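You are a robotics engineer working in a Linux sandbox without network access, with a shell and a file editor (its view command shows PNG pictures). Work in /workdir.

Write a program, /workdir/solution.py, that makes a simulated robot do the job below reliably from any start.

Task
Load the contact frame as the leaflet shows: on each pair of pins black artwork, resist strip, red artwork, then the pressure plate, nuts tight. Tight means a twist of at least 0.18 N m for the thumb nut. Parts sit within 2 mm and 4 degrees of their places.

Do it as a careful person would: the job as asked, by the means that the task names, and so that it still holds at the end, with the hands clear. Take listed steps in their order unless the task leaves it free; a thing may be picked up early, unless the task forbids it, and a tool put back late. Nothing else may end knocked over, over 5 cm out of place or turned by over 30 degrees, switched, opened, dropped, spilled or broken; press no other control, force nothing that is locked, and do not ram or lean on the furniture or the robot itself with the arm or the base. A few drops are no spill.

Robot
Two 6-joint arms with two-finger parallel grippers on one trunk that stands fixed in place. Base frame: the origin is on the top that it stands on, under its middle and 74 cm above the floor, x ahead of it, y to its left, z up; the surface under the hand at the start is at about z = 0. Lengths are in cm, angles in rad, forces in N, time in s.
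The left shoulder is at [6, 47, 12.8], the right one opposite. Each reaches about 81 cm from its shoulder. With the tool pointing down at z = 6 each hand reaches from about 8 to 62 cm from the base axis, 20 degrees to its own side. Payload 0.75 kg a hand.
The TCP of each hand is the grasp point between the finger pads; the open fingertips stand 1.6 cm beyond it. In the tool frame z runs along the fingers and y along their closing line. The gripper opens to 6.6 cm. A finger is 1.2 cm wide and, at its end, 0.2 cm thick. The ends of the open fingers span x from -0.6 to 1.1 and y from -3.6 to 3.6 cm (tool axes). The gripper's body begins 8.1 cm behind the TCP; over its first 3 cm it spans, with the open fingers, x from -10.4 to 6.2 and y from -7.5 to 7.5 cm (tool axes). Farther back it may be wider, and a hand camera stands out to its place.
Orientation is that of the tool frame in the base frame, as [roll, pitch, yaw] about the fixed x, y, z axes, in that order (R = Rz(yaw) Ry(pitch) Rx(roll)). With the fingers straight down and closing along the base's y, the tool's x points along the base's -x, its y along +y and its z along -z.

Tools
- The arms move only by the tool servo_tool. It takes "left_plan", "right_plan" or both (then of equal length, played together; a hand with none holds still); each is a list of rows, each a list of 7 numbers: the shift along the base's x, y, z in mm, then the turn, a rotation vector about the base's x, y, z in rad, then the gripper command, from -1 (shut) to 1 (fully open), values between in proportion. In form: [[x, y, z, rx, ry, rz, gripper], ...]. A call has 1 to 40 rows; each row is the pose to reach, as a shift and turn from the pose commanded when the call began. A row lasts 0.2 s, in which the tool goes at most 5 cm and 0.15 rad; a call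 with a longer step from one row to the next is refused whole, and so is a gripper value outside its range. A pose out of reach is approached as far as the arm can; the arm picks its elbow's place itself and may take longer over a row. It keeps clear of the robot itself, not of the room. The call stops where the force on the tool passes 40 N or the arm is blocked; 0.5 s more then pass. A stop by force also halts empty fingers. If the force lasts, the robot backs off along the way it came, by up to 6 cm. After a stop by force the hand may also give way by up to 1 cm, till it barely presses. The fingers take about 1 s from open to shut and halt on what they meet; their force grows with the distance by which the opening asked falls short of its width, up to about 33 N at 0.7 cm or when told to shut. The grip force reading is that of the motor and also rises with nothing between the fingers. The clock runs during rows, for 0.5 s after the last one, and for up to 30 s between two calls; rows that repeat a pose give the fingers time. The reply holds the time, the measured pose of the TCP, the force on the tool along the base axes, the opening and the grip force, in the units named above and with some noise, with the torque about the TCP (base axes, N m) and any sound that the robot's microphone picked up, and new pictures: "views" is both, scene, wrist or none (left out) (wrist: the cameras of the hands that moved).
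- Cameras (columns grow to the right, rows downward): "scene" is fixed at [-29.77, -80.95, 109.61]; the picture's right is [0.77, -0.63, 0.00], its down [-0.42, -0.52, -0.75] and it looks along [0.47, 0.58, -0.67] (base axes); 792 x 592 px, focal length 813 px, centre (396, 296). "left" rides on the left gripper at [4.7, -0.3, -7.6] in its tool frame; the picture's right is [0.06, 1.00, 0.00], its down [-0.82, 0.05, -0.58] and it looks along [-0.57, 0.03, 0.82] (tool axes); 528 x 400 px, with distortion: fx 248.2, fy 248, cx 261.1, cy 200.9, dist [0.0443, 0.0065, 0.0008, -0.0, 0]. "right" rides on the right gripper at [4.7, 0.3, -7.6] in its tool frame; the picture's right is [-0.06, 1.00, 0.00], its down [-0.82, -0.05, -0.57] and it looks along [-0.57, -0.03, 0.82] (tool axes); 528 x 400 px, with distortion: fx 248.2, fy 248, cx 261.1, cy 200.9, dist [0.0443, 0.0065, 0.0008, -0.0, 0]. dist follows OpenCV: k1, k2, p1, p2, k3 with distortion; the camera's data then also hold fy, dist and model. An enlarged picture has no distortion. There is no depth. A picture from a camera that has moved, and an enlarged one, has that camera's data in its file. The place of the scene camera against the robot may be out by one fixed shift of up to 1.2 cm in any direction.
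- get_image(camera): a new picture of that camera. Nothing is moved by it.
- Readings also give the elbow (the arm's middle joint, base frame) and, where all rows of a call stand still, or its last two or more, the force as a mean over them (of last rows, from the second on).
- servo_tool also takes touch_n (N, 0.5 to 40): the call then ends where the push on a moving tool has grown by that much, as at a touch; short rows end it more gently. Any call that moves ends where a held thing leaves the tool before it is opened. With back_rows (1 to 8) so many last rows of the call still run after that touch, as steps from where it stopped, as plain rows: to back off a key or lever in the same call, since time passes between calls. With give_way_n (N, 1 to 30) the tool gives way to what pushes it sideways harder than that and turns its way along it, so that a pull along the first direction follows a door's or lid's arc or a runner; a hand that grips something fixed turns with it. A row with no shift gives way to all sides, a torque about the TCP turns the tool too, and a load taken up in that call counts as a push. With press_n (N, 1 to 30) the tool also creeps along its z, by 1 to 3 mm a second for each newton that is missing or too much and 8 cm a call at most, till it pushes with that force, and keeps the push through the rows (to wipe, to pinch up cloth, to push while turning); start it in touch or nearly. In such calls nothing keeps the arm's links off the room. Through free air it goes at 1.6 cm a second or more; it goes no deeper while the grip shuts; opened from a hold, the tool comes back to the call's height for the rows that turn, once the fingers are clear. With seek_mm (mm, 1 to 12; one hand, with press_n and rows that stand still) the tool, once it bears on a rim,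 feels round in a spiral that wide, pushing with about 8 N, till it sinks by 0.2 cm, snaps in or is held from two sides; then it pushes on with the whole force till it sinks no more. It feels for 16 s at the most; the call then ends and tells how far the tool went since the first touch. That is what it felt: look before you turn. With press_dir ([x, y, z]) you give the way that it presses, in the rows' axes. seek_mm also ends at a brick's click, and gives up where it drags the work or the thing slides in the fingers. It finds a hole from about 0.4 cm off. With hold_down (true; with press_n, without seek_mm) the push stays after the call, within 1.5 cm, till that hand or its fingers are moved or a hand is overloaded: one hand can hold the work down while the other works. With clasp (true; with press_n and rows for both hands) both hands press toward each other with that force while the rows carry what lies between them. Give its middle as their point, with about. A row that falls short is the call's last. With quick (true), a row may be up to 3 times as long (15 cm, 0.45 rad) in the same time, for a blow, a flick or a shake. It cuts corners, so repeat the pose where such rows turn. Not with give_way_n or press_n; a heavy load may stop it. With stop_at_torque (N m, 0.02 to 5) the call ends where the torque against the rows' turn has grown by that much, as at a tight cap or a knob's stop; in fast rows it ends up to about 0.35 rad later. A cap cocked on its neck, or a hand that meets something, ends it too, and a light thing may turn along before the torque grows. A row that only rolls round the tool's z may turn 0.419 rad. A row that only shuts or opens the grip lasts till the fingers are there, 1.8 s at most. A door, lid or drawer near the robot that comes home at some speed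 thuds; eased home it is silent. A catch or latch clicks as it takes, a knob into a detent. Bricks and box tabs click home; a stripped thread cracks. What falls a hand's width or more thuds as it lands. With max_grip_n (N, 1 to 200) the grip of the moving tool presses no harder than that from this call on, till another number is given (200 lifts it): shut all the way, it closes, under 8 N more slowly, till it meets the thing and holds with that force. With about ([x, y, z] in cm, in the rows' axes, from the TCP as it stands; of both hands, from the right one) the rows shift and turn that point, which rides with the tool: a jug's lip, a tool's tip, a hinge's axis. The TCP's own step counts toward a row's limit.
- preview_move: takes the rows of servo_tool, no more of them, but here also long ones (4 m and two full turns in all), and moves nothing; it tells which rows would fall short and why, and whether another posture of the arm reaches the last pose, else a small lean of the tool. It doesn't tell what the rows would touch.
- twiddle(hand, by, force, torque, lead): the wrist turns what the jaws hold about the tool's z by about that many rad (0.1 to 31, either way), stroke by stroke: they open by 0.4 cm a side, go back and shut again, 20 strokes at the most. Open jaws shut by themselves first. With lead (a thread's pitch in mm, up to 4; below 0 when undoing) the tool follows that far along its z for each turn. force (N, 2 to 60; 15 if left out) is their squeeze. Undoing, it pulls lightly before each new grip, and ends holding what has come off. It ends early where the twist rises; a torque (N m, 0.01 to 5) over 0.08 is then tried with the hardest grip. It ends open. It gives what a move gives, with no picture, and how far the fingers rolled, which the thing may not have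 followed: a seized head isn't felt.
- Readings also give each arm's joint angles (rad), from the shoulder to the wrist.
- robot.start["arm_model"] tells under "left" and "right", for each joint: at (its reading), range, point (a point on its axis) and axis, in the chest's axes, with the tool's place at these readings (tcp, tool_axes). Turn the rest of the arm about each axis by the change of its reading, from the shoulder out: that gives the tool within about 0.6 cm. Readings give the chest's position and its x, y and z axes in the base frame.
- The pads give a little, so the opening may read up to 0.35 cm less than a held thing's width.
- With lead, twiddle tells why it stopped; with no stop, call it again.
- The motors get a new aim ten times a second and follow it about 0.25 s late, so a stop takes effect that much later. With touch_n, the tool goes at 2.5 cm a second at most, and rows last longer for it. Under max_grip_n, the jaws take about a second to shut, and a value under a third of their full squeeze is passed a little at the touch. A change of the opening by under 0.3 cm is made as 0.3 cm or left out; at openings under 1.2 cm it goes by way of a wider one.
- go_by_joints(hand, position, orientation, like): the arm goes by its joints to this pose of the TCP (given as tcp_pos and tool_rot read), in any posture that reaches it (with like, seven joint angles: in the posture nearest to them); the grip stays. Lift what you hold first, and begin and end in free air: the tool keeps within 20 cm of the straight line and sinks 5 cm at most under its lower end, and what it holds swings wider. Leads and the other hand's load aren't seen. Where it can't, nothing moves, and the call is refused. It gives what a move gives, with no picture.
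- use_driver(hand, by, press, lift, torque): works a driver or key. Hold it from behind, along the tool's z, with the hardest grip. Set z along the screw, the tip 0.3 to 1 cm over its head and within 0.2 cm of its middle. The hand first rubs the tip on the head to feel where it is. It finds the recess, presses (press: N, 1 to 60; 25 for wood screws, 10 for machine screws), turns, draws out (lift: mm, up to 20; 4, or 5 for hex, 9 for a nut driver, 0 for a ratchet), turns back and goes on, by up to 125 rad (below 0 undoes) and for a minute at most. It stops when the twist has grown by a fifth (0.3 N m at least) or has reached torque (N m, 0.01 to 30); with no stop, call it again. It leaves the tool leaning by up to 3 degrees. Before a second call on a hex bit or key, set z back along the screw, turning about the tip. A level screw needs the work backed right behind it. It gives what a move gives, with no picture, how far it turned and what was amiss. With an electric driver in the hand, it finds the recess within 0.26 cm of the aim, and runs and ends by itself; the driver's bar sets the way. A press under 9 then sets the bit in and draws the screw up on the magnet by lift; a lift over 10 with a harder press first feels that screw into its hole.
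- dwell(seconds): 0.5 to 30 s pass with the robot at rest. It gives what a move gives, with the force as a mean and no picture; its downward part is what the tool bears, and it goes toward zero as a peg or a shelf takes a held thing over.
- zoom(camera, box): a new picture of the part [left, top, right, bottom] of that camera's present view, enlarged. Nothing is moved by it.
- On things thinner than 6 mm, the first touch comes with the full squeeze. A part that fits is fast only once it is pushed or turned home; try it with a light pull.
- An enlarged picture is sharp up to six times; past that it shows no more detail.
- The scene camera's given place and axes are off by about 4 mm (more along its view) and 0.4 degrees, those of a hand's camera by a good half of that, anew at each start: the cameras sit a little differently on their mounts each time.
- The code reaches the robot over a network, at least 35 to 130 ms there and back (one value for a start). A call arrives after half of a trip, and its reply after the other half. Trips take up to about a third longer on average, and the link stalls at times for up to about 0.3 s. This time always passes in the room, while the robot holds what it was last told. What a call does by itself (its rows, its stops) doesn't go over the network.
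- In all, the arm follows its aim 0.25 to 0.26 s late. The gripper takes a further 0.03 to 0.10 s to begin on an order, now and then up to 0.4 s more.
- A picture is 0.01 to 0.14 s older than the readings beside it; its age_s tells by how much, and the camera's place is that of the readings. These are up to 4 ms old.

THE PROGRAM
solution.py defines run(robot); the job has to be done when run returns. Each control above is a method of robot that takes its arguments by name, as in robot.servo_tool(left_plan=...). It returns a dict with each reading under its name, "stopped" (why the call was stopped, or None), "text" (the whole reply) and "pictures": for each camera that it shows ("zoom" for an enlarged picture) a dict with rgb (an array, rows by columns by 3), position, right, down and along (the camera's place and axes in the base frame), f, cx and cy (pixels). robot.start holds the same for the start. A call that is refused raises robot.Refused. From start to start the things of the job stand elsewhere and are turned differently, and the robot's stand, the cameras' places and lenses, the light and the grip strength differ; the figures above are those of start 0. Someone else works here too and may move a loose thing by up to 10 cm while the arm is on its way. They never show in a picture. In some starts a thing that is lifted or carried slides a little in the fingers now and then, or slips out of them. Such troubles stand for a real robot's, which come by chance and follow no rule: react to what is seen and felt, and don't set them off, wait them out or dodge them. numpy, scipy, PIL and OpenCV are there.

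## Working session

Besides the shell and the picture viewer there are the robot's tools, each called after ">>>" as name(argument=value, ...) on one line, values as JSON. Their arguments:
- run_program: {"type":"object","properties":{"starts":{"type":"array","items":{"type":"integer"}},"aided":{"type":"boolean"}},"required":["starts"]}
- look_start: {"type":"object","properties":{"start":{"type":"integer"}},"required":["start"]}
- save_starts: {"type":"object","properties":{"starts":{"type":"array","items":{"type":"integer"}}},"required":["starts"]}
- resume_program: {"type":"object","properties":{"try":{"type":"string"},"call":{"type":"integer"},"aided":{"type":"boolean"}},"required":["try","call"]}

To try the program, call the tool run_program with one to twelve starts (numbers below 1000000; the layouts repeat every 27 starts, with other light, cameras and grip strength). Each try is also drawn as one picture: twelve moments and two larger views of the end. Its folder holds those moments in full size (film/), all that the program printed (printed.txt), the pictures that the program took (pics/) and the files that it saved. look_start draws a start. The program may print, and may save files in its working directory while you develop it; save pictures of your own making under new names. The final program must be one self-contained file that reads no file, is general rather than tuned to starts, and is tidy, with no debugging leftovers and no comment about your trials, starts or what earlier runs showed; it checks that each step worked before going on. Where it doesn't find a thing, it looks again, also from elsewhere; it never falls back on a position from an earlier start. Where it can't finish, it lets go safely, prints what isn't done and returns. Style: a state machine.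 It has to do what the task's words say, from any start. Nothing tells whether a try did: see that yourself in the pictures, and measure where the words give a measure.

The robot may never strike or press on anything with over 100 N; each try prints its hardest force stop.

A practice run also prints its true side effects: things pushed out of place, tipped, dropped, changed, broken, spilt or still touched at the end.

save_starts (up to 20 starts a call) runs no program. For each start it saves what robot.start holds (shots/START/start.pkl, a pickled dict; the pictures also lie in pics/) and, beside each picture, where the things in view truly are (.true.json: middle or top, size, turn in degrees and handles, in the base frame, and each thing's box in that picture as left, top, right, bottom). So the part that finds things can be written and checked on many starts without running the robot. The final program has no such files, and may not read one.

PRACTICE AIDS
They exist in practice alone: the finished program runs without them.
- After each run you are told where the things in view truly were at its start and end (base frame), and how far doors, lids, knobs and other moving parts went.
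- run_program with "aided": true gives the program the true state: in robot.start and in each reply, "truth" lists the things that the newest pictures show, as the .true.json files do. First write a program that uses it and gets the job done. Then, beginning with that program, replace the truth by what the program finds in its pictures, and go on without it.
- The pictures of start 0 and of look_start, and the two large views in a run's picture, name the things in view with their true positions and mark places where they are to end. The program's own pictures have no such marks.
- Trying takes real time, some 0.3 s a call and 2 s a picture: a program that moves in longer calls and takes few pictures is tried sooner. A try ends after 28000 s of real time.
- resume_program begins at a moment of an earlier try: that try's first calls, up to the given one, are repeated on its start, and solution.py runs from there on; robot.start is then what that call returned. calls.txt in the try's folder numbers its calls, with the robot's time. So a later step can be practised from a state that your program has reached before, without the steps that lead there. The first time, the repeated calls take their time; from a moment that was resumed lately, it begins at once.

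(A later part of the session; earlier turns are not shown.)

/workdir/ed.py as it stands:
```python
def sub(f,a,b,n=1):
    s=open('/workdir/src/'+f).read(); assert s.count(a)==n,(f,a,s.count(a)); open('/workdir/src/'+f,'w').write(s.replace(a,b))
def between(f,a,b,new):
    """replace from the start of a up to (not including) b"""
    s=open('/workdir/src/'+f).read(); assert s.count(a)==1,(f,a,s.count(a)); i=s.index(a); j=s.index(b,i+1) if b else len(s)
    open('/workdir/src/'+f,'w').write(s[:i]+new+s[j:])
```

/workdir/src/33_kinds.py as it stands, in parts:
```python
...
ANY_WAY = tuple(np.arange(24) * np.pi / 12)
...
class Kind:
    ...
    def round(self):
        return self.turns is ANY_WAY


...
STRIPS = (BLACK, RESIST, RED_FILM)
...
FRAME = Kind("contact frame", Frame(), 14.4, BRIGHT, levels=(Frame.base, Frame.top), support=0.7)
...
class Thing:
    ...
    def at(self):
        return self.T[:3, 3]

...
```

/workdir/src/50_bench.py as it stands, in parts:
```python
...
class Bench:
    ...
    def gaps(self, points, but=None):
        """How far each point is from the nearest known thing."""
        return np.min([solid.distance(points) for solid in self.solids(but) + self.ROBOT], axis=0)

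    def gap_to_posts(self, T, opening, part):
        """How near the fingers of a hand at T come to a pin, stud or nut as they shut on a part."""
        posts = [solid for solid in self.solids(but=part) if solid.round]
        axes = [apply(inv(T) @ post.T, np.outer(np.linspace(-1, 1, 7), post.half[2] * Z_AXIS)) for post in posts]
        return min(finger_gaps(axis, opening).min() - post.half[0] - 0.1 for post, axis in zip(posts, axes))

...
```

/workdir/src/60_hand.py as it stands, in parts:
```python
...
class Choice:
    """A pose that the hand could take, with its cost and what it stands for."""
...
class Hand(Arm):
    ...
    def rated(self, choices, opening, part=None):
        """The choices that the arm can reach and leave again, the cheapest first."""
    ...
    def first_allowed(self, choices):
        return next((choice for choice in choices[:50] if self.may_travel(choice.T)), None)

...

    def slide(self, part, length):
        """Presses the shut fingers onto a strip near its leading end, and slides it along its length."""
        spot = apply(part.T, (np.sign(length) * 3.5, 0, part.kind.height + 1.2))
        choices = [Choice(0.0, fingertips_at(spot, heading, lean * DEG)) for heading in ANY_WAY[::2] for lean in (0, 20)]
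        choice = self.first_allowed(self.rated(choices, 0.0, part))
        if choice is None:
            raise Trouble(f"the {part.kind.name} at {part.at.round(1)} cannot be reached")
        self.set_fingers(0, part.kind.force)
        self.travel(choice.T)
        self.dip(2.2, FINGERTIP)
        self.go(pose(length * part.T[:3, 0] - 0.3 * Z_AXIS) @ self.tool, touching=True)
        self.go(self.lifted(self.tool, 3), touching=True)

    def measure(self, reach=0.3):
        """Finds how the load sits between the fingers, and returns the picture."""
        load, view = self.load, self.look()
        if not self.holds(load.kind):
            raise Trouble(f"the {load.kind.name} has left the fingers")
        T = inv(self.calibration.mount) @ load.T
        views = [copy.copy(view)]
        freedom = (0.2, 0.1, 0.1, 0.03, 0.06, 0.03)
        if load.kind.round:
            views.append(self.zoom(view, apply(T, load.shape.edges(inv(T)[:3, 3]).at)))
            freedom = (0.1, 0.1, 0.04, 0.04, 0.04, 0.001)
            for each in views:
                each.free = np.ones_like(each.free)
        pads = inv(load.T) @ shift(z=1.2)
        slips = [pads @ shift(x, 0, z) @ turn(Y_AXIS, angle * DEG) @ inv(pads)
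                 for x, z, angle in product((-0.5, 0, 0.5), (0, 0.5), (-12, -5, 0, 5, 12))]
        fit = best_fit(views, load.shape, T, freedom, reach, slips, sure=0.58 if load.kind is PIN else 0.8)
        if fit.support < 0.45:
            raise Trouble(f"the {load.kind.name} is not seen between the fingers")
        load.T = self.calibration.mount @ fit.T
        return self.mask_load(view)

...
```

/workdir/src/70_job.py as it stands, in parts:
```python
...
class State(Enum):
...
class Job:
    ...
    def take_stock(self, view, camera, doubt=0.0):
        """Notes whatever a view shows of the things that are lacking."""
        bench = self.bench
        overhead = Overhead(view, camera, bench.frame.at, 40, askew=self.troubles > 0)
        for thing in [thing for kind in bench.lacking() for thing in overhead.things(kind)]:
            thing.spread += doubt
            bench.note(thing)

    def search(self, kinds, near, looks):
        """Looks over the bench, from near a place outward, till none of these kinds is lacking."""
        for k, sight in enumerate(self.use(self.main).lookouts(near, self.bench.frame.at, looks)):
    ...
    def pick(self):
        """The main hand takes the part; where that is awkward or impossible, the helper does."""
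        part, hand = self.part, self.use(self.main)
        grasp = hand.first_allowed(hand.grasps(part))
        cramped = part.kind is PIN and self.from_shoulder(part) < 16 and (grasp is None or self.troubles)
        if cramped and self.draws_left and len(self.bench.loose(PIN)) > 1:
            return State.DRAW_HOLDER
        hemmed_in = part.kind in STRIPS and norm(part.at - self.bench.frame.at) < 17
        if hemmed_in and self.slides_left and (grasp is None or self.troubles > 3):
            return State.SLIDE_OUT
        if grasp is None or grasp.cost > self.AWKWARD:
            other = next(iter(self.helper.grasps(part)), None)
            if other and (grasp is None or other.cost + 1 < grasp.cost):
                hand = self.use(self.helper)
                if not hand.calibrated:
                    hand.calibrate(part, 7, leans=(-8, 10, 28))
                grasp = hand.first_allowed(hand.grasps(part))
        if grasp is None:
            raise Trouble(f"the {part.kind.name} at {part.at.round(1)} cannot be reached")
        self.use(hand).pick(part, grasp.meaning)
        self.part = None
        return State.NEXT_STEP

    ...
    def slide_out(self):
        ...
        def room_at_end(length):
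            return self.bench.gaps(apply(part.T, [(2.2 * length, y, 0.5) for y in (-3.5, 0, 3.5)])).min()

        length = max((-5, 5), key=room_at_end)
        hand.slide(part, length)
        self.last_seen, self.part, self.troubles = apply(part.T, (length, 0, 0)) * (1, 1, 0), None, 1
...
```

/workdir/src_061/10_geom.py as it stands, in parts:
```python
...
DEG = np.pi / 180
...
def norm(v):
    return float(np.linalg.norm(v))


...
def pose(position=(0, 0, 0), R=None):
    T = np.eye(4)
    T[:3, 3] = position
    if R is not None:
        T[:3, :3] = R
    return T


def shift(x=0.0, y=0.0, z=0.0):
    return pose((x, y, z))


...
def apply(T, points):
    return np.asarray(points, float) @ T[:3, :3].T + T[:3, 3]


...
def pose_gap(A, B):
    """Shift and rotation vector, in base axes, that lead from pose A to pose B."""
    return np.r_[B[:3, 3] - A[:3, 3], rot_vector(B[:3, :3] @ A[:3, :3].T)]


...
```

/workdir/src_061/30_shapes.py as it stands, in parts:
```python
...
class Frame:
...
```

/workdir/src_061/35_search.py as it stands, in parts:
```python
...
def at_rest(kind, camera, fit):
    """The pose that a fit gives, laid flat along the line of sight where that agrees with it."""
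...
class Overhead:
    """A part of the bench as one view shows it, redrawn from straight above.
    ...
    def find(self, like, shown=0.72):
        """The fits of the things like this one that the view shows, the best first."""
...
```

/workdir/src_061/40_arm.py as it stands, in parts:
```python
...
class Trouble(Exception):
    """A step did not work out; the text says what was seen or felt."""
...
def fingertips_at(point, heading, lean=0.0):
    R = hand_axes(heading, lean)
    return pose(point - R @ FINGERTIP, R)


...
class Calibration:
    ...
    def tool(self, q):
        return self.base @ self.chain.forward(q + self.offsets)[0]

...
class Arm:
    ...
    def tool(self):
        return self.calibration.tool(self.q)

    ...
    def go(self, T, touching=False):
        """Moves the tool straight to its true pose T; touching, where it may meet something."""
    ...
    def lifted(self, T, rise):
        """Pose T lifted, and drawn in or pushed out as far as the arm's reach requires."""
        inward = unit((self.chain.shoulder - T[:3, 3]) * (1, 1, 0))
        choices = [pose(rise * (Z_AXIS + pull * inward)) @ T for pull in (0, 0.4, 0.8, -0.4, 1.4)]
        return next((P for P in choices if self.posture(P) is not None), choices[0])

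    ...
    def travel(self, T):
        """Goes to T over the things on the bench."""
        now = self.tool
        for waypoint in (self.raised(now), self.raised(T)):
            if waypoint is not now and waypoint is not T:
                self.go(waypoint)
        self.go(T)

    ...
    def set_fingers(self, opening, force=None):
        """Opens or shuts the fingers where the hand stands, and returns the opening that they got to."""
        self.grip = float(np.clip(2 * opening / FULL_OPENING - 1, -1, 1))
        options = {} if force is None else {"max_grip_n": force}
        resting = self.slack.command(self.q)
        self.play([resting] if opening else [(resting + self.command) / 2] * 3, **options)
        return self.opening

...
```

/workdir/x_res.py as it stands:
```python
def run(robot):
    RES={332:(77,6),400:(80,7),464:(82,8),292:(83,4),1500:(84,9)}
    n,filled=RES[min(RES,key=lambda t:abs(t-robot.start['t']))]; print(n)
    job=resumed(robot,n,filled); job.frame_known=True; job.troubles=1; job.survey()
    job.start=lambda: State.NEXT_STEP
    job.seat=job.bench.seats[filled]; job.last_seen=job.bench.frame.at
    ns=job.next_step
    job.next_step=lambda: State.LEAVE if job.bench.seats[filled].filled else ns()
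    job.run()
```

```bash
cd /workdir && cat > /tmp/e.py <<'E'
from ed import *
between('60_hand.py','    def slide(self, part, length):','    def measure(self, reach=0.3):','''    def slide(self, part, length):
        """Presses the shut fingers onto a strip near its leading end, and slides it along its length."""
        spot = apply(part.T, (np.sign(length) * 3.5, 0, part.kind.height))
        spot[2] = max(spot[2], Frame.base) + 1.2
        choices = [Choice(0.0, fingertips_at(spot, heading, lean * DEG))
                   for heading, lean in product(ANY_WAY[::2], (0, 20))]
        choice = self.first_allowed(self.rated(choices, 0.0, part))
        if choice is None:
            raise Trouble(f"the {part.kind.name} at {part.at.round(1)} cannot be reached")
        self.set_fingers(0, part.kind.force)
        self.travel(choice.T)
        for depth in np.arange(1, 10) * 0.5:
            pressed = shift(z=-depth) @ choice.T
            self.go(pressed, touching=True)
            if self.tool[2, 3] > pressed[2, 3] + 0.4:
                break
        self.go(pose(length * part.T[:3, 0] * (1, 1, 0)) @ pressed, touching=True)
        self.go(self.lifted(self.tool, 3), touching=True)

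''')
sub('70_job.py','''        hemmed_in = part.kind in STRIPS and norm(part.at - self.bench.frame.at) < 17
        if hemmed_in and self.slides_left and (grasp is None or self.troubles > 3):
            return State.SLIDE_OUT
        if grasp is None or grasp.cost > self.AWKWARD:
''','''        awkward = grasp is None or grasp.cost > self.AWKWARD
        by_frame = norm(part.at - self.bench.frame.at) < 17
        if part.kind in STRIPS and by_frame and self.slides_left and (awkward or self.troubles > 3):
            return State.SLIDE_OUT
        if awkward:
''')
sub('70_job.py','''            return self.bench.gaps(apply(part.T, [(2.2 * length, y, 0.5) for y in (-3.5, 0, 3.5)])).min()

        length = max((-5, 5), key=room_at_end)
''','''            end = [(share * length, y, 0.5) for share, y in product((1.4, 1.8), (-3.5, 0, 3.5))]
            return self.bench.gaps(apply(part.T, end)).min()

        length = max((-8, 8), key=room_at_end)
''')
E
PYTHONPATH=. python3 /tmp/e.py; sed -n '/def slide(/,/def measure/p' src/60_hand.py | tail -8; sed -i 's/1500:(84,9)/953:(84,9)/' x_res.py; ./mk.sh devlib.py trace.py x_resume.py x_res.py
```

```text
            pressed = shift(z=-depth) @ choice.T
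            self.go(pressed, touching=True)
            if self.tool[2, 3] > pressed[2, 3] + 0.4:
                break
        self.go(pose(length * part.T[:3, 0] * (1, 1, 0)) @ pressed, touching=True)
        self.go(self.lifted(self.tool, 3), touching=True)

    def measure(self, reach=0.3):
2142 solution.py
```

>>> resume_program(try="061_start77", call=315, aided=true)

```text
start 77: the program ran to its end; ended at 539 s after 146 calls; force stops 0; side effects: none; picture: runs/071_start77/film.png
truly, at the start (base frame, cm): register pin middle [19.0, 35.2, 2.1], turned 81.0 degrees; register pin middle [18.3, 31.2, 2.1], turned 81.0 degrees; register pin middle [17.7, 27.2, 2.1], turned 81.0 degrees; register pin middle [17.1, 23.3, 2.1], turned 81.0 degrees; bottom artwork middle [34.2, 46.5, 1.6], turned 1.0 degrees; resist strip middle [50.2, 46.7, 1.5], turned 1.0 degrees; top artwork middle [42.2, 46.6, 1.6], turned 1.0 degrees; bottom artwork middle [34.7, -3.7, 1.6], turned -5.0 degrees; resist strip middle [26.7, -3.0, 1.5], turned -5.0 degrees; top artwork middle [42.7, -4.5, 1.6], turned -5.0 degrees; pressure plate middle [47.6, 21.4, 1.7], turned -91.0 degrees; thumb nut middle [20.0, -12.0, 0.8], turned 93.0 degrees; thumb nut middle [49.8, -5.2, 0.8], turned -8.0 degrees; leaflet middle [59.9, -51.0, 13.3], turned -90.0 degrees; spacer sleeve middle [42.5, -33.0, 1.6], turned 90.0 degrees; spacer sleeve middle [36.5, -33.0, 1.6], turned 90.0 degrees
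truly, at the end (base frame, cm): register pin middle [25.4, 14.0, 2.9], turned 123.0 degrees; register pin middle [36.6, 14.0, 2.9], turned 135.0 degrees; register pin middle [25.4, 24.0, 2.9], turned 136.0 degrees; register pin middle [36.6, 24.0, 2.9], turned 122.0 degrees; bottom artwork middle [31.1, 24.0, 2.6], turned 90.0 degrees; resist strip middle [50.2, 46.7, 1.5], turned 1.0 degrees; top artwork middle [42.2, 46.6, 1.6], turned 1.0 degrees; resist strip middle [31.0, 14.0, 2.8], turned -90.0 degrees; top artwork middle [42.7, -4.5, 1.6], turned -5.0 degrees; pressure plate middle [47.6, 21.4, 1.7], turned -91.0 degrees; thumb nut middle [20.0, -12.0, 0.8], turned 93.0 degrees; thumb nut middle [49.8, -5.2, 0.8], turned -8.0 degrees; artwork rest middle [42.2, 46.6, 0.7], turned -89.0 degrees; spacer sleeve middle [30.5, -33.0, 1.6], turned 90.0 degrees; spacer sleeve middle [36.5, -33.0, 1.6], turned 90.0 degrees; spacer sleeve middle [42.5, -33.0, 1.6], turned 90.0 degrees
77
Not done: a resist strip is not in its place; a red artwork is not in its place; a pressure plate is not in its place; a thumb nut is not in its place.
```

>>> resume_program(try="061_start83", call=260, aided=true)

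```text
start 83: the program ran to its end; ended at 485 s after 131 calls; force stops 0; side effects: none; picture: runs/072_start83/film.png
truly, at the start (base frame, cm): register pin middle [18.3, 41.0, 2.1], turned 75.0 degrees; register pin middle [17.3, 37.2, 2.1], turned 75.0 degrees; register pin middle [16.2, 33.3, 2.1], turned 75.0 degrees; register pin middle [15.2, 29.5, 2.1], turned 75.0 degrees; bottom artwork middle [32.7, 39.4, 1.6], turned -1.0 degrees; resist strip middle [48.7, 39.2, 1.5], turned -1.0 degrees; top artwork middle [40.7, 39.3, 1.6], turned -1.0 degrees; bottom artwork middle [39.8, -6.3, 1.6], turned -19.0 degrees; resist strip middle [32.3, -3.7, 1.5], turned -19.0 degrees; top artwork middle [47.4, -8.9, 1.6], turned -19.0 degrees; pressure plate middle [46.3, 16.3, 1.7], turned -94.0 degrees; thumb nut middle [9.8, -4.4, 0.8], turned -136.0 degrees; thumb nut middle [15.8, 14.4, 0.8], turned -17.0 degrees; leaflet middle [59.9, -51.0, 13.3], turned -90.0 degrees; spacer sleeve middle [42.5, -33.0, 1.6], turned 90.0 degrees; spacer sleeve middle [36.5, -33.0, 1.6], turned 90.0 degrees
truly, at the end (base frame, cm): register pin middle [25.4, 14.0, 2.9], turned 43.0 degrees; register pin middle [36.6, 14.0, 2.9], turned 79.0 degrees; register pin middle [25.4, 24.0, 2.9], turned 137.0 degrees; register pin middle [36.6, 24.0, 2.9], turned 104.0 degrees; bottom artwork middle [31.0, 14.0, 2.6], turned -90.0 degrees; resist strip middle [48.7, 39.2, 1.5], turned -1.0 degrees; top artwork middle [40.7, 39.3, 1.6], turned -1.0 degrees; bottom artwork middle [39.8, -6.3, 1.6], turned -19.0 degrees; resist strip middle [32.3, -3.7, 1.5], turned -19.0 degrees; top artwork middle [47.4, -8.9, 1.6], turned -19.0 degrees; pressure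 plate middle [46.3, 16.3, 1.7], turned -94.0 degrees; thumb nut middle [9.8, -4.4, 0.8], turned -136.0 degrees; thumb nut middle [15.8, 14.4, 0.8], turned -17.0 degrees; artwork rest middle [40.7, 39.3, 0.7], turned -91.0 degrees; spacer sleeve middle [30.5, -33.0, 1.6], turned 90.0 degrees; spacer sleeve middle [36.5, -33.0, 1.6], turned 90.0 degrees
83
Not done: a black artwork is not in its place; a resist strip is not in its place; a red artwork is not in its place; a pressure plate is not in its place; a thumb nut is not in its place.
```

>>> resume_program(try="061_start80", call=357, aided=true)

```text
start 80: the program ran to its end; ended at 1319 s after 507 calls; force stops 1, the hardest at 40 N; side effects: none; picture: runs/073_start80/film.png
truly, at the start (base frame, cm): register pin middle [15.6, 36.2, 2.1], turned 81.0 degrees; register pin middle [14.9, 32.3, 2.1], turned 81.0 degrees; register pin middle [14.3, 28.3, 2.1], turned 81.0 degrees; register pin middle [13.6, 24.4, 2.1], turned 81.0 degrees; bottom artwork middle [32.2, 41.2, 1.6], turned 1.0 degrees; resist strip middle [48.2, 41.3, 1.5], turned 1.0 degrees; top artwork middle [40.2, 41.2, 1.6], turned 1.0 degrees; bottom artwork middle [38.2, -7.1, 1.6], turned 13.0 degrees; resist strip middle [30.4, -8.9, 1.5], turned 13.0 degrees; top artwork middle [46.0, -5.4, 1.6], turned 13.0 degrees; pressure plate middle [47.4, 19.8, 1.7], turned -96.0 degrees; thumb nut middle [22.6, 2.5, 0.8], turned 56.0 degrees; thumb nut middle [12.1, 15.0, 0.8], turned 116.0 degrees; leaflet middle [59.9, -51.0, 13.3], turned -90.0 degrees; spacer sleeve middle [42.5, -33.0, 1.6], turned 90.0 degrees; spacer sleeve middle [36.5, -33.0, 1.6], turned 90.0 degrees
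truly, at the end (base frame, cm): register pin middle [22.4, 12.1, 2.9], turned 77.0 degrees; register pin middle [32.9, 16.0, 2.9], turned 104.0 degrees; register pin middle [18.8, 21.4, 2.9], turned 124.0 degrees; register pin middle [29.3, 25.3, 2.9], turned 122.0 degrees; bottom artwork middle [24.0, 23.3, 3.1], turned 111.0 degrees; resist strip middle [24.4, 26.0, 2.8], turned 124.0 degrees; top artwork middle [40.2, 41.2, 1.6], turned 1.0 degrees; bottom artwork middle [24.1, 23.3, 2.6], turned -69.0 degrees; resist strip middle [24.0, 23.3, 3.3], turned 111.0 degrees; top artwork middle [46.0, -5.4, 1.6], turned 13.0 degrees; pressure plate middle [47.4, 19.8, 1.7], turned -96.0 degrees; thumb nut middle [22.6, 2.5, 0.8], turned 56.0 degrees; thumb nut middle [12.1, 15.0, 0.8], turned 116.0 degrees; artwork rest middle [40.2, 41.2, 0.7], turned -89.0 degrees; spacer sleeve middle [30.5, -33.0, 1.6], turned 90.0 degrees; spacer sleeve middle [36.5, -33.0, 1.6], turned 90.0 degrees
80
PICK: the left hand stopped: stopped in row 1 (left hand): the force on the tool passed its limit at 40 N (the readings are from after the stop); the commanded pose is now the measured one
PLACE: the contact frame is not seen at [30.6 18.   0. ]
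FIND_FRAME: the contact frame is nowhere to be seen
FIND_FRAME: the contact frame is nowhere to be seen
Not done: a red artwork is not in its place; a pressure plate is not in its place; a thumb nut is not in its place.
```

>>> resume_program(try="061_start82", call=423, aided=true)

```text
start 82: the program ran to its end; ended at 756 s after 204 calls; force stops 0; side effects: none; picture: runs/074_start82/film.png
truly, at the start (base frame, cm): register pin middle [23.0, 50.1, 2.1], turned 76.0 degrees; register pin middle [22.0, 46.2, 2.1], turned 76.0 degrees; register pin middle [21.1, 42.3, 2.1], turned 76.0 degrees; register pin middle [20.1, 38.4, 2.1], turned 76.0 degrees; bottom artwork middle [32.6, 41.4, 1.6], turned 0.0 degrees; resist strip middle [48.6, 41.5, 1.5], turned 0.0 degrees; top artwork middle [40.6, 41.4, 1.6], turned 0.0 degrees; bottom artwork middle [38.1, -4.8, 1.6], turned -8.0 degrees; resist strip middle [30.2, -3.6, 1.5], turned -8.0 degrees; top artwork middle [46.0, -6.0, 1.6], turned -8.0 degrees; pressure plate middle [46.1, 19.2, 1.7], turned -90.0 degrees; thumb nut middle [34.1, -15.4, 0.8], turned -124.0 degrees; thumb nut middle [16.7, -3.8, 0.8], turned 78.0 degrees; leaflet middle [59.9, -51.0, 13.3], turned -90.0 degrees; spacer sleeve middle [42.5, -33.0, 1.6], turned 90.0 degrees; spacer sleeve middle [36.5, -33.0, 1.6], turned 90.0 degrees
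truly, at the end (base frame, cm): register pin middle [36.6, 24.0, 2.9], turned 34.0 degrees; register pin middle [36.6, 14.0, 2.9], turned 34.0 degrees; register pin middle [25.4, 14.0, 2.9], turned 34.0 degrees; register pin middle [25.4, 24.0, 2.9], turned 56.0 degrees; resist strip middle [30.9, 24.1, 2.8], turned -90.0 degrees; top artwork middle [31.0, 14.0, 3.1], turned 90.0 degrees; bottom artwork middle [30.9, 24.1, 2.6], turned -90.0 degrees; resist strip middle [31.1, 13.9, 2.8], turned -90.0 degrees; top artwork middle [46.0, -6.0, 1.6], turned -8.0 degrees; pressure plate middle [46.1, 19.2, 1.7], turned -90.0 degrees; thumb nut middle [34.1, -15.4, 0.8], turned -124.0 degrees; thumb nut middle [16.7, -3.8, 0.8], turned 78.0 degrees; artwork rest middle [40.6, 41.4, 0.7], turned -90.0 degrees; register pin holder middle [21.5, 44.2, 0.7], turned -104.0 degrees; spacer sleeve middle [30.5, -33.0, 1.6], turned 90.0 degrees; spacer sleeve middle [36.5, -33.0, 1.6], turned 90.0 degrees
82
Not done: a red artwork is not in its place; a pressure plate is not in its place; a thumb nut is not in its place.
```

>>> resume_program(try="061_start84", call=809, aided=true)

```text
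start 84: the program crashed; ended at 954 s after 1 calls; force stops 1, the hardest at 40 N; side effects: none; picture: runs/075_start84/film.png
truly, at the start (base frame, cm): register pin middle [18.5, 28.6, 2.1], turned 90.0 degrees; register pin middle [18.5, 24.6, 2.1], turned 90.0 degrees; bottom artwork middle [32.5, 43.4, 1.6], turned 2.0 degrees; resist strip middle [48.5, 44.1, 1.5], turned 2.0 degrees; top artwork middle [40.5, 43.8, 1.6], turned 2.0 degrees; bottom artwork middle [40.1, -6.0, 1.6], turned 5.0 degrees; resist strip middle [32.1, -6.7, 1.5], turned 5.0 degrees; top artwork middle [48.1, -5.3, 1.6], turned 5.0 degrees; pressure plate middle [46.4, 16.5, 1.7], turned -85.0 degrees; thumb nut middle [24.7, -15.3, 0.8], turned 8.0 degrees; thumb nut middle [14.9, 16.2, 0.8], turned -157.0 degrees; leaflet middle [59.9, -51.0, 13.3], turned -90.0 degrees; spacer sleeve middle [42.5, -33.0, 1.6], turned 90.0 degrees; spacer sleeve middle [36.5, -33.0, 1.6], turned 90.0 degrees; spacer sleeve middle [30.5, -33.0, 1.6], turned 90.0 degrees; bellows cup middle [42.5, -27.5, 2.0], turned -90.0 degrees
truly, at the end (base frame, cm): bottom artwork middle [31.0, 14.0, 2.6], turned -90.0 degrees; resist strip middle [31.0, 24.0, 2.8], turned 90.0 degrees; top artwork middle [31.0, 14.0, 3.1], turned 89.0 degrees; resist strip middle [31.1, 14.0, 2.8], turned -91.0 degrees; top artwork middle [31.5, 18.5, 1.4], turned -89.0 degrees; pressure plate middle [46.4, 16.5, 1.7], turned -85.0 degrees; thumb nut middle [14.9, 16.2, 0.8], turned -157.0 degrees; contact frame base middle [31.0, 19.0, 2.7], turned -90.0 degrees; register pin holder middle [18.5, 30.5, 0.7], turned -91.0 degrees; leaflet middle [64.4, 16.7, 13.3], turned -89.0 degrees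; artwork rest middle [40.1, -6.2, 0.7], turned -84.0 degrees; spacer sleeve middle [30.5, -33.0, 1.6], turned 90.0 degrees; spacer sleeve middle [36.5, -33.0, 1.6], turned 90.0 degrees; artwork rest middle [40.5, 43.8, 0.7], turned -88.0 degrees; spacer sleeve middle [24.5, -33.0, 1.6], turned 90.0 degrees; spacer sleeve middle [42.5, -33.0, 1.6], turned 90.0 degrees
84
Traceback (most recent call last):
  File "solution.py", line 2137, in run
    job=resumed(robot,n,filled); job.frame_known=True; job.troubles=1; job.survey()
  File "solution.py", line 2125, in resumed
    h=job.main; h.go(shift(z=lift)@h.tool); h.park()
                ~~~~^^^^^^^^^^^^^^^^^^^^^^
  File "solution.py", line 2093, in go_
    _go(s,T,touching)
    ~~~^^^^^^^^^^^^^^
  File "solution.py", line 1048, in go
    raise Trouble(f"the {self.side} hand cannot reach {T[:3, 3].round(1)}")
<run_path>.Trouble: the left hand cannot reach [38.  17.5 13.8]
```

```bash
cd /workdir && grep -v preview runs/073_start80/log.txt | sed -n '/FIND_PART/,$p' | grep -vE "settle|^\[[0-9]+\]       go" | cut -c1-190 | head -150
```

```text
[138] FIND_PART t=668 left ('resist strip', (0, 5.0, 2.6999999999999997)) 
[139]    first_allowed left n34 k0 cost0.1 tips[30.3 17.8 21.8] head-90 lean15
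[142] PICK t=674 left ('resist strip', (0, 5.0, 2.6999999999999997)) resist strip(32.1,25.4,2.64|3)
[143]    first_allowed left n5 k0 cost4.9 tips[34.1 25.2  1.9] head-172 lean18
[143] SLIDE_OUT t=674 left ('resist strip', (0, 5.0, 2.6999999999999997)) resist strip(32.1,25.4,2.64|3)
[144]    first_allowed left n23 k0 cost0.0 tips[28.6 25.3  4.1] head-30 lean20
[145]    set_fingers (0, 15.0) -> 4.11 tips[30.28 17.76 21.74]
[152] FIND_PART t=684 left ('resist strip', (0, 5.0, 2.6999999999999997)) 
[153]    first_allowed left n35 k0 cost0.0 tips[23.9 24.6 21.8] head-60 lean15
[157]    things resist strip(30.3,13.2,3.12|3)
[158]    first_allowed left n19 k0 cost0.2 tips[24.4 24.7 21.8] head30 lean15
[161]    things resist strip(31.3,25.5,2.33|8)
[161] PICK t=696 left ('resist strip', (0, 5.0, 2.6999999999999997)) resist strip(31.3,25.5,2.33|8)
[161] SLIDE_OUT t=696 left ('resist strip', (0, 5.0, 2.6999999999999997)) resist strip(31.3,25.5,2.33|8)
[162]    first_allowed left n23 k0 cost0.0 tips[27.8 25.1  3.7] head-30 lean20
[163]    set_fingers (0, 15.0) -> 4.11 tips[24.43 24.74 21.84]
[170] FIND_PART t=708 left ('resist strip', (0, 5.0, 2.6999999999999997)) 
[171]    first_allowed left n34 k0 cost0.0 tips[23.2 24.  21.8] head-60 lean15
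[175]    things resist strip(28.8,25.4,1.40|19) resist strip(29.1,13.2,2.94|8)
[175] PICK t=713 left ('resist strip', (0, 5.0, 2.6999999999999997)) resist strip(28.8,25.4,1.40|19)
[175] SLIDE_OUT t=713 left ('resist strip', (0, 5.0, 2.6999999999999997)) resist strip(28.8,25.4,1.40|19)
[176]    first_allowed left n14 k0 cost2.3 tips[25.5 24.3  2.8] head-120 lean0
[177]    set_fingers (0, 15.0) -> 4.11 tips[23.24 24.03 21.94]
[177]    RISE [ 0.06 -0.01  0.13] sides [ 0.86 -0.86 -0.91 -0.92  1.05 -0.94] fric [ 2.5 17.2  8.9  3.2  3.6  3.8]
[182] FIND_PART t=724 left ('resist strip', (0, 5.0, 2.6999999999999997)) 
[183]    first_allowed left n32 k0 cost0.0 tips[21.  22.5 21.8] head-60 lean15
[187]    things resist strip(24.1,25.1,2.51|33) resist strip(27.3,13.2,2.87|20)
[187] PICK t=729 left ('resist strip', (0, 5.0, 2.6999999999999997)) resist strip(24.1,25.1,2.51|33)
[188]    first_allowed left n15 k0 cost3.7 tips[22.4 24.   2. ] head33 lean18
[191]    fit d011 Strip s0.98 v1.00 d17 [-0.03  0.03  0.1 ] [-0.96  0.86 -0.09]
[194]    fit d012 Strip s0.96 v1.00 d12 [-0.02 -0.    0.01] [0.51 0.35 0.12]
[199] REPLY stopped in row 1 (left hand): the force on the tool passed its limit at 40 N (the readings are from after the stop); the commanded pose is now the measured one ['stops so far: 1,
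[199] RECOVER t=744 left ('resist strip', (0, 5.0, 2.6999999999999997)) resist strip(24.0,25.1,2.62|33)
[199] TROUBLE the left hand stopped: stopped in row 1 (left hand): the force on the tool passed its limit at 40 N (the readings are from after the stop); the commanded pose is now the measur
[201] FIND_PART t=746 left ('resist strip', (0, 5.0, 2.6999999999999997)) 
[202]    first_allowed left n35 k0 cost0.1 tips[24.  24.7 21.8] head-30 lean15
[206] PICK t=752 left ('resist strip', (0, 5.0, 2.6999999999999997)) resist strip(27.3,13.2,2.87|20)
[207]    first_allowed left n21 k0 cost1.1 tips[25.5 12.5  2.5] head21 lean21
[210]    fit d013 Strip s0.92 v1.00 d17 [-0.03 -0.04 -0.25] [-2.75 -2.81 -0.02]
[213]    fit d014 Strip s0.87 v1.00 d12 [-0.02 -0.02 -0.  ] [0.62 0.98 0.15]
[222]    set_fingers (0, 15.0) -> 4.96 tips[25.37 12.18  2.34]
[222]    RISE [-0.14 -0.29  0.16] sides [ 1.41 -0.52 -0.95  1.23  0.58 -1.05] fric [ 3.1 18.4  9.   4.   4.4  4.5]
[227]    fit d015 Strip s0.97 v0.91 d10 [ 0.17  0.03 -0.08] [0.88 0.11 0.54]
[227] PLACE t=771 left ('resist strip', (0, 5.0, 2.6999999999999997)) 
[228]    first_allowed left n2 k0 cost1.2 tips[32.7 23.   3.1] head179 lean20
[232]    fit d016 Strip s0.98 v0.91 d10 [0.06 0.01 0.05] [-0.08  0.74 -0.03]
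[232]    fit d017 Frame s0.26 v0.27 d22 [0.26 0.09 0.01] [-0.01  0.   -0.42]
[232]    sight RAISED the contact frame is not seen at [30.6 18.   0. ]
[232] RECOVER t=779 left ('resist strip', (0, 5.0, 2.6999999999999997)) 
[232] TROUBLE the contact frame is not seen at [30.6 18.   0. ]
[233] FIND_FRAME t=781 left ('resist strip', (0, 5.0, 2.6999999999999997)) 
[234]    first_allowed left n34 k0 cost0.3 tips[30.3 17.8 21.8] head-90 lean15
[238]    first_allowed left n18 k0 cost0.4 tips[31.  17.9 21.8] head60 lean15
[242]    first_allowed left n4 k0 cost0.4 tips[30.5 18.3 21.8] head-180 lean15
[246]    first_allowed left n38 k0 cost0.3 tips[32.  23.6 21.8] head-30 lean15
[250]    first_allowed left n24 k0 cost0.2 tips[14.8 23.7 21.8] head-60 lean15
[254]    first_allowed left n14 k0 cost1.1 tips[32.   0.4 21.8] head150 lean15
[258]    first_allowed left n24 k0 cost0.4 tips[49.3 24.2 21.8] head90 lean15
[263]    first_allowed left n12 k0 cost0.9 tips[15.3 -0.2 21.8] head30 lean15
[267]    first_allowed left n6 k0 cost1.8 tips[44.1  3.2 21. ] head150 lean30
[271]    first_allowed left n1 k0 cost6.2 tips[ 24.8 -12.2  16.8] head-60 lean-25
[275]    first_allowed left n38 k0 cost0.1 tips[31.8 23.7 21.8] head-60 lean15
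[279]    first_allowed left n22 k0 cost0.5 tips[32.3 23.8 21.8] head30 lean15
[283]    first_allowed left n11 k0 cost0.6 tips[32.2 24.3 21.8] head120 lean15
[287]    first_allowed left n24 k0 cost0.2 tips[15.2 23.7 21.8] head0 lean15
[291]    first_allowed left n14 k0 cost0.5 tips[15.3 24.2 21.8] head90 lean15
[295]    first_allowed left n9 k0 cost1.7 tips[21.1 27.9 20.5] head-150 lean-5
[299]    first_allowed left n14 k0 cost0.8 tips[32.   0.4 21.8] head150 lean15
[303]    first_allowed left n9 k0 cost1.5 tips[25.5  3.4 20.5] head-30 lean-5
[307]    first_allowed left n3 k0 cost1.6 tips[35.2  4.9 21. ] head60 lean30
[311]    first_allowed left n24 k0 cost0.6 tips[49.2 24.3 21.8] head120 lean15
[315]    first_allowed left n15 k0 cost0.7 tips[48.7 24.2 21.8] head-150 lean15
[319]    first_allowed left n8 k0 cost1.4 tips[42.5 27.4 20.5] head-30 lean-5
[323]    first_allowed left n12 k0 cost0.7 tips[15.3 -0.2 21.8] head30 lean15
[327]    first_allowed left n6 k0 cost1.7 tips[18.4  6.5 20.5] head-120 lean-5
[331]    first_allowed left n6 k0 cost1.9 tips[46.4  5.2 21. ] head120 lean30
[335]    first_allowed left n4 k0 cost2.8 tips[41.8 11.8 16.8] head-60 lean-25
[339]    first_allowed left n1 k0 cost6.5 tips[ 24.8 -12.2  16.8] head-60 lean-25
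[342] RECOVER t=995 left ('resist strip', (0, 5.0, 2.6999999999999997)) 
[342] TROUBLE the contact frame is nowhere to be seen
[343] FIND_FRAME t=1000 left ('resist strip', (0, 5.0, 2.6999999999999997)) 
[344]    first_allowed left n34 k0 cost0.3 tips[30.8 17.6 21.8] head0 lean15
[348]    first_allowed left n20 k0 cost0.5 tips[30.5 18.3 21.8] head-180 lean15
[352]    first_allowed left n6 k0 cost0.5 tips[30.3 17.8 21.8] head-90 lean15
[356]    first_allowed left n38 k0 cost0.2 tips[32.2 23.7 21.8] head0 lean15
[360]    first_allowed left n24 k0 cost0.3 tips[14.8 23.7 21.8] head-60 lean15
[364]    first_allowed left n14 k0 cost0.8 tips[32.   0.4 21.8] head150 lean15
[368]    first_allowed left n24 k0 cost0.5 tips[49.2 24.3 21.8] head120 lean15
[373]    first_allowed left n12 k0 cost0.9 tips[15.3 -0.2 21.8] head30 lean15
[377]    first_allowed left n6 k0 cost1.7 tips[46.4  5.2 21. ] head120 lean30
[381]    first_allowed left n1 k0 cost6.5 tips[ 24.8 -12.2  16.8] head-60 lean-25
[385]    first_allowed left n38 k0 cost0.2 tips[32.  23.6 21.8] head-30 lean15
[389]    first_allowed left n23 k0 cost0.4 tips[31.6 24.  21.8] head-120 lean15
[393]    first_allowed left n12 k0 cost0.5 tips[32.3 24.2 21.8] head90 lean15
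[397]    first_allowed left n24 k0 cost0.1 tips[14.8 23.7 21.8] head-60 lean15
[401]    first_allowed left n13 k0 cost0.3 tips[15.3 23.8 21.8] head30 lean15
[405]    first_allowed left n6 k0 cost1.8 tips[21.1 27.9 20.5] head-150 lean-5
[409]    first_allowed left n14 k0 cost1.0 tips[32.3  0.2 21.8] head90 lean15
[413]    first_allowed left n9 k0 cost1.4 tips[28.1  6.1 20.5] head-60 lean-5
[417]    first_allowed left n1 k0 cost3.1 tips[31.8  0.3 21.8] head-180 lean15
[421]    first_allowed left n24 k0 cost0.4 tips[49.3 24.2 21.8] head90 lean15
[426]    first_allowed left n15 k0 cost0.6 tips[48.7 24.2 21.8] head-150 lean15
[430]    first_allowed left n6 k0 cost1.5 tips[42.5 27.4 20.5] head-30 lean-5
[434]    first_allowed left n12 k0 cost0.6 tips[15.3 -0.2 21.8] head30 lean15
[438]    first_allowed left n6 k0 cost1.8 tips[21.1  3.9 20.5] head-150 lean-5
[442]    first_allowed left n6 k0 cost1.9 tips[46.4  5.2 21. ] head120 lean30
[446]    first_allowed left n4 k0 cost2.9 tips[41.8 11.8 16.8] head-60 lean-25
[450]    first_allowed left n1 k0 cost6.5 tips[ 24.8 -12.2  16.8] head-60 lean-25
[453] RECOVER t=1220 left ('resist strip', (0, 5.0, 2.6999999999999997)) 
[453] TROUBLE the contact frame is nowhere to be seen
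[454] FIND_FRAME t=1224 left ('resist strip', (0, 5.0, 2.6999999999999997)) 
[455]    first_allowed left n34 k0 cost0.4 tips[31.  17.8 21.8] head30 lean15
[459]    first_allowed left n20 k0 cost0.4 tips[30.3 17.8 21.8] head-90 lean15
[463]    first_allowed left n6 k0 cost0.6 tips[30.5 18.3 21.8] head-180 lean15
[467]    first_allowed left n38 k0 cost0.1 tips[32.  23.6 21.8] head-30 lean15
[471]    first_allowed left n24 k0 cost0.1 tips[14.8 23.7 21.8] head-60 lean15
[475]    first_allowed left n14 k0 cost0.8 tips[32.   0.4 21.8] head150 lean15
[479]    first_allowed left n24 k0 cost0.4 tips[49.3 24.2 21.8] head90 lean15
[483] PLACE t=1283 left ('resist strip', (0, 5.0, 2.6999999999999997)) 
[484]    first_allowed left n2 k0 cost1.1 tips[25.8 23.1  3. ] head-160 lean19
[488]    fit d018 Strip s0.98 v0.91 d10 [ 0.15 -0.01 -0.09] [ 0.17  0.83 -0.28]
[488]    fit d019 Frame s0.76 v0.27 d21 [-0.02 -0.03 -0.01] [-0.02  0.04  0.06]
[491]    fit d020 Strip s0.96 v0.91 d11 [-0.01 -0.   -0.01] [ 0.16 -0.21  0.05]
[491]    fit d021 Frame s0.77 v0.12 d16 [-0.01 -0.01  0.01] [-0.01  0.03  0.07]
[493]    dip 0.69 mark[[5.53, 5.12, 4.08], [-5.67, 5.15, 4.13]]
[495]    fit d022 Strip s0.92 v0.91 d11 [-0.01 -0.   -0.03] [-0.13 -0.26  0.1 ]
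[498]    set_fingers (6.2, None) -> 6.15 tips[25.76 23.08  3.16]
[499] CHECK t=1309 left ('resist strip', (0, 5.0, 2.6999999999999997)) 
[501]    fit d023 Strip s0.93 v1.00 d14 [-0.04  0.05  0.42] [ 0.03  1.13 -0.11]
[501]    sees_seated NO
[502]    first_allowed left n22 k0 cost0.4 tips[24.3 21.4 10.5] head-60 lean15
[506]    fit d024 Strip s0.79 v0.91 d18 [0.04 0.08 0.08] [-0.89 -2.12 -0.14]
[506] LEAVE t=1316 left ('resist strip', (0, 5.0, 2.6999999999999997)) 
```

```bash
cd /workdir && cat > /tmp/e.py <<'E'
from ed import *
between('60_hand.py','    def slide(self, part, length):','    def measure(self, reach=0.3):','''    def slide(self, part, length):
        """Presses the shut fingers onto a strip near its leading end, and slides it along its length."""
        way, choices = length * part.T[:3, 0] * (1, 1, 0), []
        for aside, heading, lean in product((0, -1.2, 1.2), ANY_WAY[::2], (0, 20)):
            x, y, z = apply(part.T, (np.sign(length) * 3.5, aside, part.kind.height))
            T = fingertips_at((x, y, max(z, Frame.base)), heading, lean * DEG)
            gap = min(self.bench.gap_to_posts(pose(share * way) @ T, 0.0, part) for share in np.linspace(0, 1, 9))
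            choices += [Choice(abs(aside) / 2 + 1 / gap, shift(z=1.2) @ T)] if gap > 0.3 else []
        choice = self.first_allowed(self.rated(choices, 0.0, part))
        if choice is None:
            raise Trouble(f"the {part.kind.name} at {part.at.round(1)} cannot be reached")
        self.set_fingers(0, part.kind.force)
        self.travel(choice.T)
        for depth in np.arange(1, 10) * 0.5:
            pressed = shift(z=-depth) @ choice.T
            self.go(pressed, touching=True)
            if self.tool[2, 3] > pressed[2, 3] + 0.4:
                break
        self.go(pose(way) @ pressed, touching=True)
        self.go(self.lifted(self.tool, 3), touching=True)

''')
sub('70_job.py','''        overhead = Overhead(view, camera, bench.frame.at, 40, askew=self.troubles > 0)
''','''        overhead = Overhead(view, camera, bench.frame.at, 40, askew=self.troubles > 0)
        if self.troubles and not doubt:     # a trouble may have shifted the frame
            for fit in overhead.find(bench.frame)[:1]:
                found = at_rest(FRAME, camera, fit)
                if norm(pose_gap(bench.frame.T, found) * (1, 1, 0, 0, 0, 10)) > 0.5:
                    bench.frame.T = found
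''')
E
PYTHONPATH=. python3 /tmp/e.py; sed -i 's/h.go(shift(z=lift)@h.tool)/h.go(h.lifted(h.tool,lift))/' x_resume.py; ./mk.sh devlib.py trace.py x_resume.py x_res.py
```

```text
2149 solution.py
```

>>> resume_program(try="061_start80", call=357, aided=true)

```text
start 80: the program ran to its end; ended at 834 s after 267 calls; force stops 0; side effects: none; picture: runs/076_start80/film.png
truly, at the start (base frame, cm): register pin middle [15.6, 36.2, 2.1], turned 81.0 degrees; register pin middle [14.9, 32.3, 2.1], turned 81.0 degrees; register pin middle [14.3, 28.3, 2.1], turned 81.0 degrees; register pin middle [13.6, 24.4, 2.1], turned 81.0 degrees; bottom artwork middle [32.2, 41.2, 1.6], turned 1.0 degrees; resist strip middle [48.2, 41.3, 1.5], turned 1.0 degrees; top artwork middle [40.2, 41.2, 1.6], turned 1.0 degrees; bottom artwork middle [38.2, -7.1, 1.6], turned 13.0 degrees; resist strip middle [30.4, -8.9, 1.5], turned 13.0 degrees; top artwork middle [46.0, -5.4, 1.6], turned 13.0 degrees; pressure plate middle [47.4, 19.8, 1.7], turned -96.0 degrees; thumb nut middle [22.6, 2.5, 0.8], turned 56.0 degrees; thumb nut middle [12.1, 15.0, 0.8], turned 116.0 degrees; leaflet middle [59.9, -51.0, 13.3], turned -90.0 degrees; spacer sleeve middle [42.5, -33.0, 1.6], turned 90.0 degrees; spacer sleeve middle [36.5, -33.0, 1.6], turned 90.0 degrees
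truly, at the end (base frame, cm): register pin middle [25.4, 14.0, 2.9], turned 56.0 degrees; register pin middle [36.6, 14.0, 2.9], turned 90.0 degrees; register pin middle [25.4, 24.0, 2.9], turned 79.0 degrees; register pin middle [36.6, 24.0, 2.9], turned 101.0 degrees; bottom artwork middle [31.0, 13.9, 2.6], turned -90.0 degrees; resist strip middle [31.0, 24.0, 2.8], turned -90.0 degrees; top artwork middle [40.2, 41.2, 1.6], turned 1.0 degrees; bottom artwork middle [31.0, 24.0, 2.6], turned -91.0 degrees; resist strip middle [31.0, 14.0, 2.8], turned -90.0 degrees; top artwork middle [46.0, -5.4, 1.6], turned 13.0 degrees; pressure plate middle [48.3, 19.7, 1.7], turned -101.0 degrees; thumb nut middle [22.6, 2.5, 0.8], turned 56.0 degrees; thumb nut middle [12.1, 15.0, 0.8], turned 116.0 degrees; artwork rest middle [40.2, 41.2, 0.7], turned -89.0 degrees; spacer sleeve middle [30.5, -33.0, 1.6], turned 90.0 degrees; spacer sleeve middle [36.5, -33.0, 1.6], turned 90.0 degrees
80
PICK: the left hand is held off [40.4 27.3  2.9]
Not done: a red artwork is not in its place; a pressure plate is not in its place; a thumb nut is not in its place.
```

>>> resume_program(try="061_start84", call=809, aided=true)

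```text
start 84: the program ran to its end; ended at 1527 s after 342 calls; force stops 0; side effects: none; picture: runs/077_start84/film.png
truly, at the start (base frame, cm): register pin middle [18.5, 28.6, 2.1], turned 90.0 degrees; register pin middle [18.5, 24.6, 2.1], turned 90.0 degrees; bottom artwork middle [32.5, 43.4, 1.6], turned 2.0 degrees; resist strip middle [48.5, 44.1, 1.5], turned 2.0 degrees; top artwork middle [40.5, 43.8, 1.6], turned 2.0 degrees; bottom artwork middle [40.1, -6.0, 1.6], turned 5.0 degrees; resist strip middle [32.1, -6.7, 1.5], turned 5.0 degrees; top artwork middle [48.1, -5.3, 1.6], turned 5.0 degrees; pressure plate middle [46.4, 16.5, 1.7], turned -85.0 degrees; thumb nut middle [24.7, -15.3, 0.8], turned 8.0 degrees; thumb nut middle [14.9, 16.2, 0.8], turned -157.0 degrees; leaflet middle [59.9, -51.0, 13.3], turned -90.0 degrees; spacer sleeve middle [42.5, -33.0, 1.6], turned 90.0 degrees; spacer sleeve middle [36.5, -33.0, 1.6], turned 90.0 degrees; spacer sleeve middle [30.5, -33.0, 1.6], turned 90.0 degrees; bellows cup middle [42.5, -27.5, 2.0], turned -90.0 degrees
truly, at the end (base frame, cm): register pin middle [36.6, 14.0, 2.9], turned 124.0 degrees; register pin middle [25.4, 24.0, 2.9], turned 135.0 degrees; register pin middle [36.6, 24.0, 2.9], turned 130.0 degrees; bottom artwork middle [31.1, 15.5, 2.6], turned -106.0 degrees; resist strip middle [31.0, 24.0, 2.8], turned 90.0 degrees; top artwork middle [31.1, 13.8, 4.1], turned 91.0 degrees; resist strip middle [31.1, 13.8, 3.8], turned -89.0 degrees; top artwork middle [31.0, 23.9, 3.1], turned 90.0 degrees; pressure plate middle [46.4, 16.5, 1.7], turned -85.0 degrees; thumb nut middle [14.9, 16.2, 0.8], turned -157.0 degrees; artwork rest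 middle [40.5, 43.8, 0.7], turned -88.0 degrees; spacer sleeve middle [30.5, -33.0, 1.6], turned 90.0 degrees; spacer sleeve middle [36.5, -33.0, 1.6], turned 90.0 degrees; spacer sleeve middle [24.5, -33.0, 1.6], turned 90.0 degrees; spacer sleeve middle [42.5, -33.0, 1.6], turned 90.0 degrees; bellows cup middle [30.5, -27.5, 2.0], turned -90.0 degrees
84
PLACE: the contact frame is not seen at [31.7 19.   0. ]
PLACE: the contact frame is not seen at [31.7 19.1  0. ]
PLACE: the contact frame is not seen at [31.7 19.1  0. ]
PLACE: the contact frame is not seen at [31.6 19.1  0. ]
Not done: a pressure plate is not in its place; a thumb nut is not in its place.
```

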